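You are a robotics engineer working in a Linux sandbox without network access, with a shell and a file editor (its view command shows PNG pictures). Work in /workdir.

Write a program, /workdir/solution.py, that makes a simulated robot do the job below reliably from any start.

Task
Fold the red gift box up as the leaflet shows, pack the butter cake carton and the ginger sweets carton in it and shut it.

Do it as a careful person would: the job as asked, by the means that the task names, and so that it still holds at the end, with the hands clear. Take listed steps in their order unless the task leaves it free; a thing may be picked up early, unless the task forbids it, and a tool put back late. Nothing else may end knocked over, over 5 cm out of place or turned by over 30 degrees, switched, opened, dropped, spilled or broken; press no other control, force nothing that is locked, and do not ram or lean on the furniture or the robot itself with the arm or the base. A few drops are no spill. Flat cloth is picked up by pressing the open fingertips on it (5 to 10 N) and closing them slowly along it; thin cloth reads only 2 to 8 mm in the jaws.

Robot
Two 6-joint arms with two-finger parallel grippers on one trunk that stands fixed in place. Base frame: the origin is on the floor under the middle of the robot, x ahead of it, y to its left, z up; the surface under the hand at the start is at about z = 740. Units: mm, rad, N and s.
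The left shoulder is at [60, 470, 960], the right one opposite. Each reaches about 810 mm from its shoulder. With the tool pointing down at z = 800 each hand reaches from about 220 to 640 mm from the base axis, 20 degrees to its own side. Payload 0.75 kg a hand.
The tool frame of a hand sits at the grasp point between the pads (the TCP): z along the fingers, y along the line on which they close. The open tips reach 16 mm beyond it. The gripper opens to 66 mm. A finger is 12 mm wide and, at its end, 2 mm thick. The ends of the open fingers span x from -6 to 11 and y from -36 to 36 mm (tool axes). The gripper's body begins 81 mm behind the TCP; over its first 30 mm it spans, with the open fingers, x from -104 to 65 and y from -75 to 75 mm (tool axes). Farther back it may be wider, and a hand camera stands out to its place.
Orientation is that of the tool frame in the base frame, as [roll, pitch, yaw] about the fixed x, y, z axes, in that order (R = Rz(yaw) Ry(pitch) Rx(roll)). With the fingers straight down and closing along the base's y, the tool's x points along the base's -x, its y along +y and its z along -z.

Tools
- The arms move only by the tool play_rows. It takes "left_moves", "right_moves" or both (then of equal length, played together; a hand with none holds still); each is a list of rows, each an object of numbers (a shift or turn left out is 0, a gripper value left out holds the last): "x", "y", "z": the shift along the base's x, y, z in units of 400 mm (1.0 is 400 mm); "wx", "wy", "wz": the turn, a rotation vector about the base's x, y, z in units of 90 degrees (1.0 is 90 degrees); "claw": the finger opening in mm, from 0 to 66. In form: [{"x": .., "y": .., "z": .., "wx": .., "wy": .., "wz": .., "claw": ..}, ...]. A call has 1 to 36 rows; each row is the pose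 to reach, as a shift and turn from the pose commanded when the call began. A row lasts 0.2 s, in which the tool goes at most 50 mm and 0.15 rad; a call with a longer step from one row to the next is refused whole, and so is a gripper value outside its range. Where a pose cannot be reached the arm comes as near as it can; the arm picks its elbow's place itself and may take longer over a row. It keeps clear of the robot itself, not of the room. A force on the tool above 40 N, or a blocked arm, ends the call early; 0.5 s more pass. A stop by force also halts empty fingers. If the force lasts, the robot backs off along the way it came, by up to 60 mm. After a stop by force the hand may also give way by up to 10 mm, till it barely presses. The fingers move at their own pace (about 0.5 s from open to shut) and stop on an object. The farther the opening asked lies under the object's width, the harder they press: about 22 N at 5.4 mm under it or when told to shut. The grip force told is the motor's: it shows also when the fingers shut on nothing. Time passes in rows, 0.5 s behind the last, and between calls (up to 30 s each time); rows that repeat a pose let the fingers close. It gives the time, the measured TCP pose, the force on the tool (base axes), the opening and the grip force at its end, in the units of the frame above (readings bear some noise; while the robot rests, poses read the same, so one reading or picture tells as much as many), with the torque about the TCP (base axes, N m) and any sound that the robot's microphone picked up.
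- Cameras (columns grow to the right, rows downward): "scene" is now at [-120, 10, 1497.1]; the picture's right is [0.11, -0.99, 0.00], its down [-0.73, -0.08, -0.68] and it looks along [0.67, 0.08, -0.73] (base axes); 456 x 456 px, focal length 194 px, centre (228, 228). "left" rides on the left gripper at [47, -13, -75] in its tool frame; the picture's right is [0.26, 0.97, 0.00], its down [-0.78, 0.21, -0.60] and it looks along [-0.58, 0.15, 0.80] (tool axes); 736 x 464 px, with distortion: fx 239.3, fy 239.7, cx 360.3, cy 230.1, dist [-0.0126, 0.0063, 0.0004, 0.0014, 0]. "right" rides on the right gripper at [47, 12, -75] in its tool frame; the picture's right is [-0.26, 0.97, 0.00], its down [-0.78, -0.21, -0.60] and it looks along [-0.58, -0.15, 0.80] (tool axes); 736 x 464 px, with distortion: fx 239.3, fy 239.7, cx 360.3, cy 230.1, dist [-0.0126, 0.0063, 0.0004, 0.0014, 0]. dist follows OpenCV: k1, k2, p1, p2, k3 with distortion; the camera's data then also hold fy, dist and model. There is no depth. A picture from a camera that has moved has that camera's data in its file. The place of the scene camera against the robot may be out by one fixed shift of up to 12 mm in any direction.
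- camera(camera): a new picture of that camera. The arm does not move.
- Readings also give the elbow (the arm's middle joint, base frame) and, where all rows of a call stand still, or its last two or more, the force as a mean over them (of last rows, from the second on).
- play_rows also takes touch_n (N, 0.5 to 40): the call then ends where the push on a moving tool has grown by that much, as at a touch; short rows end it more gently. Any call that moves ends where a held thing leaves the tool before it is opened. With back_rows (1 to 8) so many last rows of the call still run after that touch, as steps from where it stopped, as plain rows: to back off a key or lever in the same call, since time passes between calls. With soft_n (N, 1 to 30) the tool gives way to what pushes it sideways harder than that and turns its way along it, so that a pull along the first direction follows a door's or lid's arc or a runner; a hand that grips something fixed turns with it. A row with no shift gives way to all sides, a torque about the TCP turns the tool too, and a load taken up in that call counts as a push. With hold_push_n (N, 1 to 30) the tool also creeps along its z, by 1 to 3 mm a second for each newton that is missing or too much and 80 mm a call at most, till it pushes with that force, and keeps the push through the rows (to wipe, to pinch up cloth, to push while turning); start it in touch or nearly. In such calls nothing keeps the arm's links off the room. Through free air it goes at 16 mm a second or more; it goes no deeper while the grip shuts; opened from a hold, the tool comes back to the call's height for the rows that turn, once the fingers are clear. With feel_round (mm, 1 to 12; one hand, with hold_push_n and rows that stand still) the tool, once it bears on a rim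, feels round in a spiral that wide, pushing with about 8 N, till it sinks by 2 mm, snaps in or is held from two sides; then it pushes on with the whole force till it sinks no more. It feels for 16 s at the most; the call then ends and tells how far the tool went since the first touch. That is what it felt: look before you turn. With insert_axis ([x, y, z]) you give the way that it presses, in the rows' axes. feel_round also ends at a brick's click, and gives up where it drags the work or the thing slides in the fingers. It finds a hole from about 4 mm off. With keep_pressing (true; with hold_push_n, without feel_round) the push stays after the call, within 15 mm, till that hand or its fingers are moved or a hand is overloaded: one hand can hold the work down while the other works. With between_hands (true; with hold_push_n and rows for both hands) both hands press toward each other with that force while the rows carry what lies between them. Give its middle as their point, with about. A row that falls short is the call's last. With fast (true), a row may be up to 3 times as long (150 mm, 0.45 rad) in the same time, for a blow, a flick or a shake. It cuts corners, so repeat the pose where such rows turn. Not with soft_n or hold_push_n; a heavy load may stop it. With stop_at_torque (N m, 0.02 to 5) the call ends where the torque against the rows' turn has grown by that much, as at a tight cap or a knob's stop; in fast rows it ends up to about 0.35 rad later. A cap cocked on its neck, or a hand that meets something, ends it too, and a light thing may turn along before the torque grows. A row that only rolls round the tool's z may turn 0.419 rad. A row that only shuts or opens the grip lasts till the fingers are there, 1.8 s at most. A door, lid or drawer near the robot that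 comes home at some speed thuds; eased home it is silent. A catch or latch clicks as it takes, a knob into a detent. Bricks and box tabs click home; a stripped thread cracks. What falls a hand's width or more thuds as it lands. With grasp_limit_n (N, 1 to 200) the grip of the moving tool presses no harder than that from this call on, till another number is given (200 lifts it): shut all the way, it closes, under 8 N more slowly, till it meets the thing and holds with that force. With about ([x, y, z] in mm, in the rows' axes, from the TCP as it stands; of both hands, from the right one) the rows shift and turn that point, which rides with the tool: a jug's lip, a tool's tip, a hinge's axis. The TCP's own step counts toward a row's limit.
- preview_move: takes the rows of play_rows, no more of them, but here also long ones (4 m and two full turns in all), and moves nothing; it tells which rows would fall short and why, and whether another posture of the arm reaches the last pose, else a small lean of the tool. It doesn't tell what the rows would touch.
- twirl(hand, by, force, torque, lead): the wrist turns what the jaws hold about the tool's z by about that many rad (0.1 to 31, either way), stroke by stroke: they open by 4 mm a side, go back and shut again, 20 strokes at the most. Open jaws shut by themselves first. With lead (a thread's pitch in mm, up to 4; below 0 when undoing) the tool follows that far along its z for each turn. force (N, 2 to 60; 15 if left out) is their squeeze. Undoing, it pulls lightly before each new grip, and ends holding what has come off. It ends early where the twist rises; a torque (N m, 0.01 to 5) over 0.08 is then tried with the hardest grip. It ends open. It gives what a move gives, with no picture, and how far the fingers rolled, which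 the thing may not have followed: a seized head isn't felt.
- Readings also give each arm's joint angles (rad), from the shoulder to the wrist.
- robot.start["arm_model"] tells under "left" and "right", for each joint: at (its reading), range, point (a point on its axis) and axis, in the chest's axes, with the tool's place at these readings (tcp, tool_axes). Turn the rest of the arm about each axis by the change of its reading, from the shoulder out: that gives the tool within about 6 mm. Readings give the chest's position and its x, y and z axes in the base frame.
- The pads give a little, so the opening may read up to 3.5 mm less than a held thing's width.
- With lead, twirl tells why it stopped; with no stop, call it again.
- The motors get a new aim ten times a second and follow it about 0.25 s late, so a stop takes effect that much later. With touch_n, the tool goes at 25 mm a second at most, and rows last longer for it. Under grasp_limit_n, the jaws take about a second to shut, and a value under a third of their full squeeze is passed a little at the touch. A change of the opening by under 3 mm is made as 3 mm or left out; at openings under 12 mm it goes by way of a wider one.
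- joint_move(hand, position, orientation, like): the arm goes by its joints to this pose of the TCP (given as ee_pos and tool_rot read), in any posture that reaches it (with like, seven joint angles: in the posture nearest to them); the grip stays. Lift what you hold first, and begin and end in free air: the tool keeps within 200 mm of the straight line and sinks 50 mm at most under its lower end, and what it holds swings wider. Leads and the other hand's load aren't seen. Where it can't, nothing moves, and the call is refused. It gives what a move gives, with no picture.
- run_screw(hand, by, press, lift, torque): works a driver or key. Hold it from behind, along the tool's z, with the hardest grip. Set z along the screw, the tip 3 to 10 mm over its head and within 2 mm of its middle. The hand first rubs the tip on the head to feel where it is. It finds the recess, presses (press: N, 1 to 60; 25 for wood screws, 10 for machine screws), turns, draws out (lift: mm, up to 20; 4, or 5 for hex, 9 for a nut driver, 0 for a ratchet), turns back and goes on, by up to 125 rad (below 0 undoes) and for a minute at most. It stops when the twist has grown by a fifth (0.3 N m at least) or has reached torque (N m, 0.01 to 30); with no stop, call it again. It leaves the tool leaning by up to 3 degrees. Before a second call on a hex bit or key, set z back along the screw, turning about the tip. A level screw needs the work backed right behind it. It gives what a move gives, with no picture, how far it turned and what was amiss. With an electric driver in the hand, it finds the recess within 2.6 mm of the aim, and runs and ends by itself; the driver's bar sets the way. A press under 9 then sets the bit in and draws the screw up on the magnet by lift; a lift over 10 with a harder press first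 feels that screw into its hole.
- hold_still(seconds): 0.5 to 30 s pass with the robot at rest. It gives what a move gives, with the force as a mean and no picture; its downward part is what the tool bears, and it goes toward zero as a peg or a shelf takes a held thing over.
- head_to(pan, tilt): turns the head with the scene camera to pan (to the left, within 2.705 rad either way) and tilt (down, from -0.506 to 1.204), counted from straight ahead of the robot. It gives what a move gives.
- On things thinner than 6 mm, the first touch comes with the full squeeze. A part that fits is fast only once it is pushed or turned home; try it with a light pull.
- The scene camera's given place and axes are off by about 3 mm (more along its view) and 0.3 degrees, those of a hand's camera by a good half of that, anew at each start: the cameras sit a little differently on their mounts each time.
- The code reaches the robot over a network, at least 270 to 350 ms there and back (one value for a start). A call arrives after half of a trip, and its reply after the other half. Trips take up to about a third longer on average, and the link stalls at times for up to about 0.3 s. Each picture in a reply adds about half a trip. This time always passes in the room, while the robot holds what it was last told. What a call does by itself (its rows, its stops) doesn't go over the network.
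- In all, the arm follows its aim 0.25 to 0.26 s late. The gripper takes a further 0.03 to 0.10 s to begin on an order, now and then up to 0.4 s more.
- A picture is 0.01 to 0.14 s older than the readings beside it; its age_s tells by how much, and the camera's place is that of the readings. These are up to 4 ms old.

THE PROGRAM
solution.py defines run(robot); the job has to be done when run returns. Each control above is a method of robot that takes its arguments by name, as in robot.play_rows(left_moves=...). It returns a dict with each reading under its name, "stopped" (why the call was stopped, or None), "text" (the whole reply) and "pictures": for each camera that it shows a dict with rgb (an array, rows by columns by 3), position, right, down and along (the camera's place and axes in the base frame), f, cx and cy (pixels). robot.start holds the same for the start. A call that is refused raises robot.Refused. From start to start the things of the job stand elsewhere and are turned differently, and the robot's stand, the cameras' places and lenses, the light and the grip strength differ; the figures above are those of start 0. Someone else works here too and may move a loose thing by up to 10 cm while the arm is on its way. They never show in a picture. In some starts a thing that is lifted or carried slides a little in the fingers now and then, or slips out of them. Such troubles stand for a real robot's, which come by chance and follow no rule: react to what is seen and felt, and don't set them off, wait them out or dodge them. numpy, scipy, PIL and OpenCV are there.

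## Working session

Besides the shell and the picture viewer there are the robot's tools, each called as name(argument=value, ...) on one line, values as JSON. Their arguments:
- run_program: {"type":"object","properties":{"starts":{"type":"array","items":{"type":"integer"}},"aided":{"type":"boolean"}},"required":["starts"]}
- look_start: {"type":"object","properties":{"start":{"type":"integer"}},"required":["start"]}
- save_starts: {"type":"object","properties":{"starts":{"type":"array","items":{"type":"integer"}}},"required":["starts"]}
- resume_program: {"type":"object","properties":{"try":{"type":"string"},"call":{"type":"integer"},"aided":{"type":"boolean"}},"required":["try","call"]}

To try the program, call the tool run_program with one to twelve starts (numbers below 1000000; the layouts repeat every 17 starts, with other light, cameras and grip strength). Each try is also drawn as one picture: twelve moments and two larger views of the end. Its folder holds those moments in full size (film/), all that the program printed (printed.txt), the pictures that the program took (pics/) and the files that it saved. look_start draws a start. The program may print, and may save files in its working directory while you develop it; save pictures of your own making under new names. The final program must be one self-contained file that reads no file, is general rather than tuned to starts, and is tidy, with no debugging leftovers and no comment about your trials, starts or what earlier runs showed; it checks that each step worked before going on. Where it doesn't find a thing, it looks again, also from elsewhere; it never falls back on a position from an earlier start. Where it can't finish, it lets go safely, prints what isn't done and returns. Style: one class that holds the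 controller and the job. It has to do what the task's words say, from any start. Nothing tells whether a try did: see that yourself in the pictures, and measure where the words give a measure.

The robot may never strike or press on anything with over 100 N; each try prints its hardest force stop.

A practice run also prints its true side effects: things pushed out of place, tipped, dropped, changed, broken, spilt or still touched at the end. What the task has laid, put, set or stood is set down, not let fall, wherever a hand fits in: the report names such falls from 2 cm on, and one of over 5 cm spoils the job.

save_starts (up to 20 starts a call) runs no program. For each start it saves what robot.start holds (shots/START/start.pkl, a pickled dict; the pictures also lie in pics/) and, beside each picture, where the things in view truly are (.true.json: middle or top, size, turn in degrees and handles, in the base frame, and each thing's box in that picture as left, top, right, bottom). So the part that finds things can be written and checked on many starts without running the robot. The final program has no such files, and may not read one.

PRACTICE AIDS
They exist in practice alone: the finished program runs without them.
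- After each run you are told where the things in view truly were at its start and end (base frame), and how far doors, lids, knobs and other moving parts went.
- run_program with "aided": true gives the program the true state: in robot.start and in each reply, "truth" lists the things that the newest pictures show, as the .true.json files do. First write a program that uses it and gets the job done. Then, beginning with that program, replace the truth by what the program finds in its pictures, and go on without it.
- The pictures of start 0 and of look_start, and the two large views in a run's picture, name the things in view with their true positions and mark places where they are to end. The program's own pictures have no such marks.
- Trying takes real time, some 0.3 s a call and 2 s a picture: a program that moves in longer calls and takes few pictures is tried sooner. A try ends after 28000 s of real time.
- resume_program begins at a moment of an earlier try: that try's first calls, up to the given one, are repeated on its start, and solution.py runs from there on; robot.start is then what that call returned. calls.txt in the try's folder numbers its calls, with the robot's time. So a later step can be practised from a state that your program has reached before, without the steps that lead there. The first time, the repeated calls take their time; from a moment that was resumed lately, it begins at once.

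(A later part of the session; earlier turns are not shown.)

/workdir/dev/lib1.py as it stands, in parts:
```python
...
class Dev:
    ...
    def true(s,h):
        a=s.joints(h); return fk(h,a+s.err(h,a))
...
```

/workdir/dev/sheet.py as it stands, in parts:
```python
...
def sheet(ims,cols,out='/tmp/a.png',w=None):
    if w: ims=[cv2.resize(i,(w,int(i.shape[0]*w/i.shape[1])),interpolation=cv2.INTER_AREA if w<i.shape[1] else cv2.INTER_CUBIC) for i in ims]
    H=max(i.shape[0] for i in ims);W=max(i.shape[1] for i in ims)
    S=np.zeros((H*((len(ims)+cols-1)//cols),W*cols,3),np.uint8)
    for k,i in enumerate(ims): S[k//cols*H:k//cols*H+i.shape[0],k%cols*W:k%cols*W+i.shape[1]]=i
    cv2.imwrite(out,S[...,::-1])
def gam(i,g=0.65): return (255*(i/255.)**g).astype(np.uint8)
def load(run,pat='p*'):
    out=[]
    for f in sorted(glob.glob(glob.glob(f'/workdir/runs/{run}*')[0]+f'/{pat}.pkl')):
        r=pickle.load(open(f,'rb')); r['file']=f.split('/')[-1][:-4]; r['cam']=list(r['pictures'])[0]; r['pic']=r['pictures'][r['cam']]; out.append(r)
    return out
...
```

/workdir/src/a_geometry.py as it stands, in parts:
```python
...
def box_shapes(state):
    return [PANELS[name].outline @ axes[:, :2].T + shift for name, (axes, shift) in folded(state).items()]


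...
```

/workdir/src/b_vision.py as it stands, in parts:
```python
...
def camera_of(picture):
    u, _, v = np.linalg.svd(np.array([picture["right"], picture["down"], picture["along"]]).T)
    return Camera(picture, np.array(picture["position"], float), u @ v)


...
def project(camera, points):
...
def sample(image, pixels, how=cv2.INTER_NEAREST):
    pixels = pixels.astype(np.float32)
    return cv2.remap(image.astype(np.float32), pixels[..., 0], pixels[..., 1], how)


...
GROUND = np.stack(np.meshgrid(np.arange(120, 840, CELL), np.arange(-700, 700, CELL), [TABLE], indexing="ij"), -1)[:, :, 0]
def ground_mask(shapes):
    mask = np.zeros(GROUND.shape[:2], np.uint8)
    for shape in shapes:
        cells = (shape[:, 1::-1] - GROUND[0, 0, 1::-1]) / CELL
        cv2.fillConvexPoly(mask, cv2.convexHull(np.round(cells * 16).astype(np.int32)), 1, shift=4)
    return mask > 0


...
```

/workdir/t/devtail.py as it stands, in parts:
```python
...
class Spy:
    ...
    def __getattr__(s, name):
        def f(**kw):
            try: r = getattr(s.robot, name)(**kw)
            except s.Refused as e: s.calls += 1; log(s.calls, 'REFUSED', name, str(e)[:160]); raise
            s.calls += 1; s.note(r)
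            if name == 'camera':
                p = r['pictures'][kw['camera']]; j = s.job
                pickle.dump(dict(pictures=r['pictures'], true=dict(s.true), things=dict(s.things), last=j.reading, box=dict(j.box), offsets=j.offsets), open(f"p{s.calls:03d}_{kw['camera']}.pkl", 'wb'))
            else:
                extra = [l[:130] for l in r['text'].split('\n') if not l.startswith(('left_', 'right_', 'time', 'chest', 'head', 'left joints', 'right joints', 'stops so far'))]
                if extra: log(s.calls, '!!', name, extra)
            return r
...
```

View /workdir/start0/pics/000_scene.png

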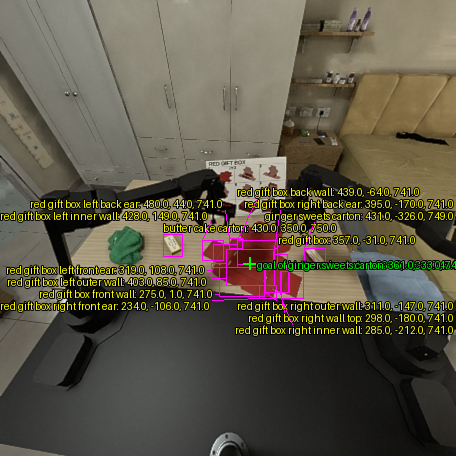

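```bash
cd /workdir; cat t/t2.py | cut -c1-220; echo ----; cat t/t3.py | cut -c1-220; echo ----; python3 - <<'E'
import json,glob
for n in range(17):
    T=json.load(open(f'/workdir/shots/{n}/pics/000_scene.true.json'))['things']
    d={t['name']:t for t in T}
    f=lambda k:(round(d[k]['centre'][0]),round(d[k]['centre'][1]),round(d[k].get('yaw',0))) if k in d else None
    print(n,f('red gift box'),f('butter cake carton'),f('ginger sweets carton'),[k for k in d if not k.startswith(('red gift','butter','ginger','goal'))])
E
```

```text
from common import *
out={}; ims=[]
for run in('065_start0','065_start2','065_start7'):
    L=load(run); off={'left':np.zeros(12),'right':np.zeros(12),'scene':np.zeros(6)}; S=[]; t0=time.time()
    for r in L:
        v=view_of(r,off); st={k:v for k,v in r['true'].items() if k!='tilt'}; st.update(dict.fromkeys(FOLDS,0))
        _,(c,),I=fit_outline([v],st,{},(20,3),(36,24,16,10,6,4,3,3))
        u,p,g,m=edge_equations(v,c,st,3); raw=camera_of(r['pic'])
        S.append(dict(h=r['cam'],q=None if r['cam']=='scene' else rj(r['last'],r['cam']),raw=raw[1:],fit=c[1:],I=I,st=st,u=u,p=p,g=g,m=m,ag=agreement([v._replace(camera=c)],box_shapes(st))))
        if run[-1]=='0' and len(S) in(2,10,30,45):
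            im=gam(r['pic']['rgb']); im[~v.thing&~v.clear]//=2; im[~v.thing&~v.clear,2]+=90
            for x,y in project(c,p): cv2.circle(im,(int(x),int(y)),2,(0,255,255),-1)
            ims.append(im)
    print(run,round(time.time()-t0),[(len(s['u']),round(float(1.48*np.median(abs(s['m']))),2),round(float(s['ag']),2)) for s in S[:6]],'min ag',np.sort([s['ag'] for s in S])[:4].round(3).tolist()); out[run]=S
pickle.dump(out,open('/tmp/sight.pkl','wb')); sheet(ims,2,w=600)
----
from common import *
np.set_printoptions(precision=2)
D=pickle.load(open('/tmp/sight.pkl','rb'))
for run,S in D.items():
  for h in HANDS:
    A=[s for s in S if s['h']==h]
    for s in A:
        s['G']=weight_torque(h,s['q']); t,R=forward(h,s['q']); s['mount']=Camera(None,(s['raw'][0]-t)@R,R.T@s['raw'][1])
        s['W']=np.linalg.cholesky(np.linalg.inv(np.linalg.inv(s['I'])+np.diag([.3]*3+[.05]*3)**2)).T
    def tq(x,q): return q+np.radians(x[:6]+x[16:22]*weight_torque(h,q)+x[22:28]*(q-[0,.5,1.5,0,.8,0]))
    def res(x,raw=False):
        o=[]
        for s in A:
            m=nudged(s['mount'],x[6:12]); t,R=forward(h,s['q']+np.radians(x[:6]+x[16:22]*s['G']+x[22:28]*(s['q']-[0,.5,1.5,0,.8,0]))); c0=np.array([s['st']['x'],s['st']['y'],740]); Z=rot_z(x[15])
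            d=difference(Camera(None,Z@(t+R@m.position-c0)+c0+x[12:15],Z@R@m.axes),Camera(None,*s['fit'])); o.append(d if raw else s['W']@d)
        return np.concatenate(o)
    T=[pickle.load(open(f,'rb')) for f in sorted(glob.glob(f'../runs/{run}/t*.pkl'))]; T=[t for t in T if t['h']==h]
    for name,sz,sg,sl in(('const',.01,.001,.001),('sag',.01,.5,.001),('sag+z',5,.5,.001),('+lin',5,.5,.5)):
        sig=np.r_[[2]*6,[1.5]*3,[.17]*3,3,3,sz,1,[sg]*6,[sl]*6]
        r=least_squares(lambda x:np.r_[res(x),x/sig],np.zeros(28),x_scale=sig,loss='soft_l1'); x=r.x
        z=[]
        for t in T:
            if t['e']>5: p,R=forward(h,tq(x,rj(t['last'],h))); z.append(((finger_points(0,0)+TIP)@R.T+p)[:,2].min()-743)
        print(run[-1],h[0],name,'rms %.2f'%res(x).std(),*((x[:12],x[12:16],x[17:22],x[22:] if sl>.1 else '') if name in('sag+z',) else ()),np.round(z,1))
----
0 (357, -31, -112) (430, 350, -140) (431, -326, 28) []
1 (352, 19, -60) (434, 337, -26) (429, -320, 123) []
2 (328, -98, -78) (383, 240, -178) (348, -381, 39) []
3 (325, 187, -97) (429, 436, -25) (364, -265, -22) []
4 (332, -28, -121) (431, 266, -5) (438, -301, -106) []
5 (288, -14, -106) (342, 309, 174) (324, -329, 7) []
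6 (350, 44, -107) (395, 365, 6) (413, -289, -33) []
7 (339, 1, -92) (371, 411, -48) (403, -257, -180) []
8 (386, -148, -121) (440, 222, -87) (439, -461, 50) []
9 (332, 75, -63) (365, 372, -27) (412, -259, 118) []
10 (341, 92, -59) (382, 403, -149) (348, -205, 47) []
11 (329, 129, -79) (376, 364, -45) (375, -202, 49) []
12 (302, 42, -99) (320, 367, 47) (351, -249, -1) []
13 (343, -113, -90) (332, 299, 35) (343, -403, 156) []
14 (326, -22, -64) (391, 305, 162) (339, -379, 154) []
15 (379, -38, -114) (383, 286, 1) (417, -279, 87) []
16 (428, -146, -126) (467, 191, -68) (487, -438, -63) []
```

```bash
cd /workdir; ls runs/0[1-6]*/p*.pkl | grep -v 065_ | awk -F/ '{a[$2]=a[$2]" "$3} END{for(k in a) print k,a[k]}' | sed 's/.pkl//g; s/_start7//; s/_left/l/g; s/_right/r/g; s/_scene/s/g' | sort | cut -c1-150 | tail -45
```

```text
013  p013l p020l p025s p028s p030s p031r p034l
014  p013l p021l p030s p033s p035s p038l
015  p015l p020l p023l p026l
016  p013l p020l p029s p033s p035s p038l
017  p013l p015l p017l
019  p028s p034s
020  p028l p037s p042s p045s
022  p037s p041s p046s p048s p051s
023  p040s p042s p043l p047s p048l p049r
024  p043l p045r p046l
026  p059s p064l p068s
027  p078l p079s p081s
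028  p088l p094l p095s
029  p105s
030  p110s p114s p115r p118r p120r
033  p122s
034  p129l p130s
038  p124s
041  p131r
047  p132r
048  p136l
054  p182s p206s p212s
055  p181s
059  p183s p207s
061  p252s p259s p260l p271s p272r
062  p280s
063  p282s p290s p293s p301s
064  p284s p289s p297s
```

```bash
cd /workdir/t; python3 - <<'E'
from common import *
ims=[]
for run,p in(('028','p094*'),('030','p120*'),('061','p260*'),('061','p272*')):
    ims.append(gam(load(run,p)[0]['pic']['rgb']))
sheet(ims,2,w=640)
E
```

```text
(no output)
```

View /tmp/a.png

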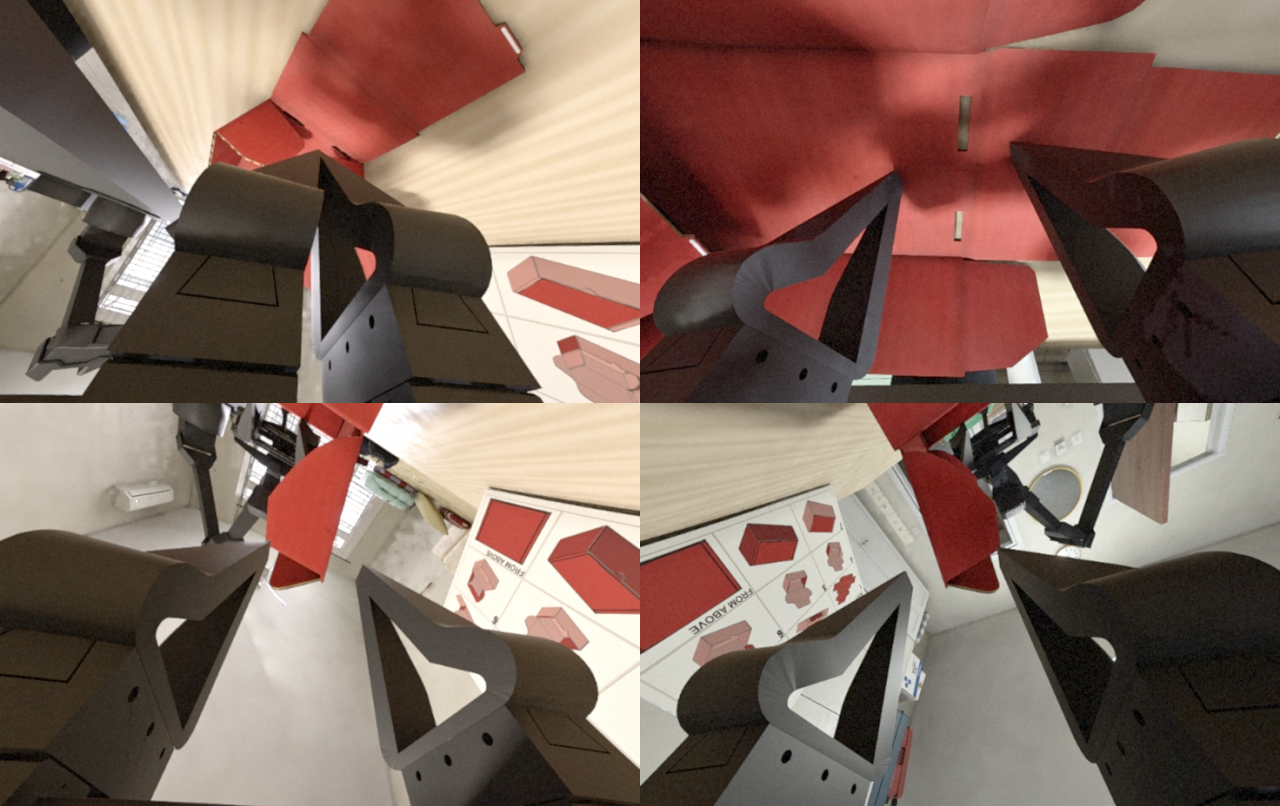

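```bash
cd /workdir; grep -h -B1 -A1 REFUSED runs/065*/log.txt | cut -c1-260 | head -20; tail -3 runs/065*/printed.txt | cut -c1-200; grep -h "" runs/061*/log.txt | head -4 | cut -c1-200; grep -h "" runs/059*/log.txt | cut -c1-170 | head -50; cat dev/e3[45].py | cut -c1-200
```

```text
168 249.9 [-0.1  0.   0.1  0.1  0.4 -0. ]
173 REFUSED joint_move it found no way there; nothing moved
--
156 214.7 [ 0.1  0.4 -0.4  0.1 -0.4  0.1]
158 REFUSED joint_move it found no way there; nothing moved
231 set R [ 1.1  5.  35.9] e [ 1.1 -1.  -4.1] F [-5  1  4] | [0 0 1] -98 t0 
232 out R [  0.1 -25.4  86.6] e [ 0.1 -0.4 -8.4] F [-22  10  -4] | [0 0 1] -98 t0 
{'name': 'ginger sweets carton', 'centre': [401.0, 36.0, 772.0], 'size': [85.0, 48.0, 18.0], 'yaw': -97.0, 'tilt': 0, 'foot_top_z': [763.0, 781.0]}
235 ridge R [ 76.8 -14.8  73.7] e [-1.2  0.2  3.7] F [11 -6 26] | [-2  1  1] -98 t0 ro=90 rt=94
180 45 R [145.9 -25.9  69.3] e [-1.  -0.9  0.6] F [ 3  0 -7] | [0 0 1] -99 t0 ro=44 rt=7 ri=36
181 90 R [ 86.9 -26.2  81.5] e [-0.2 -1.2 -0.5] F [0 1 7] | [0 0 1] -99 t0 rbe=90 ro=90 rt=12 ri=37
182 off R [199.2 -24.9  78.6] e [-0.6  0.1  1. ] F [-7  7 -8] | [0 0 1] -99 t0 rbe=87 ro=44 rt=1 ri=24
184  L [-30.2   1.2 100. ] e [-2.2  0.9 -4.7] F [-2  0 -8] | [-1  0  1] -99 t0 
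187 ridge L [-75.5  -1.7  69.8] e [ 2.5 -1.7 -0.2] F [ -6 -16  33] | [0 0 1] -99 t0 lt=94 li=86
188 ridge L [-75.5  -1.7  69.9] e [ 2.5 -1.7 -0.1] F [ -5 -13  25] | [0 0 1] -99 t0 
191 90 [90.7, 12.3, 23.9, 89.4, 90.9, 96.7, 97.0] [89.4 80.7] | [-1  1  1] -99 t0 40.9
192 16 [90.7, 98.5, 17.8, 89.4, 90.7, 99.0, 99.1] [74.1 71.3] | [-2  2  1] -99 t0 39.5
193 40 [90.4, 98.7, 36.5, 89.4, 90.7, 94.3, 94.2] [72.2 66.3] | [-2  2  1] -99 t0 40.1
194 lift [51.2, 56.8, 24.3, 89.4, 90.7, 89.6, 87.4] [150.4  78.8] | [-2  2  1] -99 t0 44.2
195 on [82.8, 78.7, 38.8, 89.4, 90.7, 89.6, 89.1] [68.  61.6] | [-2  2  1] -99 t0 34.8
196 d [89.1, 98.2, 62.8, 89.4, 90.7, 89.5, 89.5] [70.8 31.1] | [-2  2  1] -99 t0 25.4
197 tilt [89.1, 97.9, 63.1, 89.4, 90.7, 89.5, 89.5] [67.7 27.7] | [-2  2  1] -99 t0 33.6
198 pinch [90.4, 69.9, 110.2, 89.4, 90.6, 90.0, 90.0] [77.1 29.7] | [-2  3  1] -99 t0 17.5
199 back [89.9, 69.3, 109.6, 89.3, 90.6, 89.5, 89.5] [82.3 22.2] | [-1  3  1] -99 t0 14.8
200 shut [90.0, 70.1, 110.0, 89.3, 90.6, 89.6, 89.6] [84.  21.9] | [0 2 1] -99 t0 lt 8.6
!! ['heard: click, click']
201 rock [90.4, 79.9, 100.5, 89.2, 90.6, 90.0, 89.9] [80.4 30.5] | [0 2 7] -99 t4 rt 12.5
202 back [89.7, 80.5, 99.8, 89.4, 90.5, 89.5, 89.5] [85.7 17.9] | [1 1 2] -100 t0 r 15.0
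203 shut [89.7, 80.5, 99.9, 89.4, 90.5, 89.5, 89.5] [86.4 19.1] | [3 0 3] -100 t1  8.8
204 rock [90.4, 81.7, 98.7, 87.2, 90.5, 90.0, 89.9] [86.  16.3] | [3 0 3] -100 t1 F 17.0
205 open [89.7, 83.2, 97.2, 87.3, 90.5, 89.5, 89.5] [87.  11.4] | [2 0 3] -100 t1 r 25.8
206 out [89.6, 83.2, 96.1, 89.2, 90.5, 89.5, 89.5] [75.7 95.1] | [2 0 2] -100 t0 F 30.4
!! ['stopped in row 6 (right hand): the force on the tool passed its limit at 40 N (the readings are from after the']
def run(robot):
    d=Dev(robot); P=d.P; d.frame()
    def G(l,tag,v=5,**k):
        d.go(left=l,v=v,quiet=True,**k); A=d.ang
        log(d.calls,tag,[A[k] for k in('lo','lt','li','F','B','lfe','lbe')],on('li',A,-223.4,0)[::2],d.tip('left'),d.state()[:20],d.last['left_gripper_width'],d.last['left_gripper_force'],d.last['left
    def U(z,t,c,N=0,x=-90):
        R=d.B@Rx(rad(22))@aim(0,t,-90); return (d.c+d.B@np.array([x,-5,z])-R@TIP,R,c,TIP,np.array([0,0,-N]))
    G([U(25,0,12)]*2,'ease')
    G([U(42,3,12)],'up',4)
    G([U(42,3,0)]*3,'pinch')
    for t in (-2,-7,-12,-18): G([U(42,t,0,12)]*2,t,3)
    G([U(42,-18,0,20)]*2,'20N',3)
    G([U(42,-25,0,20)]*2,'-25',3)
    G([U(42,-10,14,0),U(42,0,14,0)],'open',5)
    G([U(42,0,20,0,-85)]*2,'open',5)
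    G([U(42,0,30,0,-80)]*2,'open',5)
def run(robot):
    d=Dev(robot); P=d.P; d.frame()
    def G(l,tag,v=5,**k):
        d.go(left=l,v=v,quiet=True,**k); A=d.ang
        log(d.calls,tag,[A[k] for k in('lo','lt','li','F','B')],on('li',A,-223.4,0)[::2],d.tip('left'),d.state()[:20],d.last['left_gripper_width'],d.last['left_gripper_force'],d.last['left_contact_for
    def U(x,z,t,c,w=None,N=0):
        R=d.B@Rx(rad(22))@aim(0,t,-90); o=TIP+[0,-(c if w is None else w)/2,0]
        return (d.c+d.B@np.array([x,-5,z])-R@o,R,c,o,np.array([0,0,-N]))
    G([U(-74,26,0,24,N=2),U(-74,24,-20,35,N=2)],'tilt',4)
    G([U(-76,24,-20,0,31,N=4)]*3,'pinch')
    G([U(-79,24,-14,0,25,N=4)]*2,'-14',3)
    G([U(-82,24,-8,0,18,N=4)]*2,'-8',3)
    G([U(-85,24,-2,0,11,N=4)]*2,'-2',3)
    G([U(-85,24,3,0,10,N=4)]*2,'3',3)
    G([U(-85,24,-6,0,12,N=10)]*2,'-6',3)
    G([U(-85,24,-14,0,18,N=12)]*2,'-14',3)
    G([U(-85,24,-14,22,N=4)]*3,'open',3)
    G([U(-75,24,-14,36)]*3,'open',3)tail: option used in invalid context -- 3
```

```bash
cd /workdir/t; python3 - <<'E'
from common import *
ims=[]
for n in range(17):
    s=pickle.load(open(f'/workdir/shots/{n}/start.pkl','rb')); c=camera_of(s['pictures']['scene'])
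    px=project(c,GROUND); im=gam(sample(c.lens['rgb'],px,cv2.INTER_LINEAR).clip(0,255))
    m=ground_mask(box_shapes({'x':300,'y':0,'yaw':-90})); e=m&~cv2.erode(m.astype(np.uint8),np.ones((3,3))).astype(bool); im[e]=(0,255,255)
    im=np.ascontiguousarray(im[::-1,::-1][:,25:-25]); cv2.putText(im,str(n),(3,20),0,.7,(255,255,0),2); ims.append(im)
sheet(ims,5)
E
```

```text
(no output)
```

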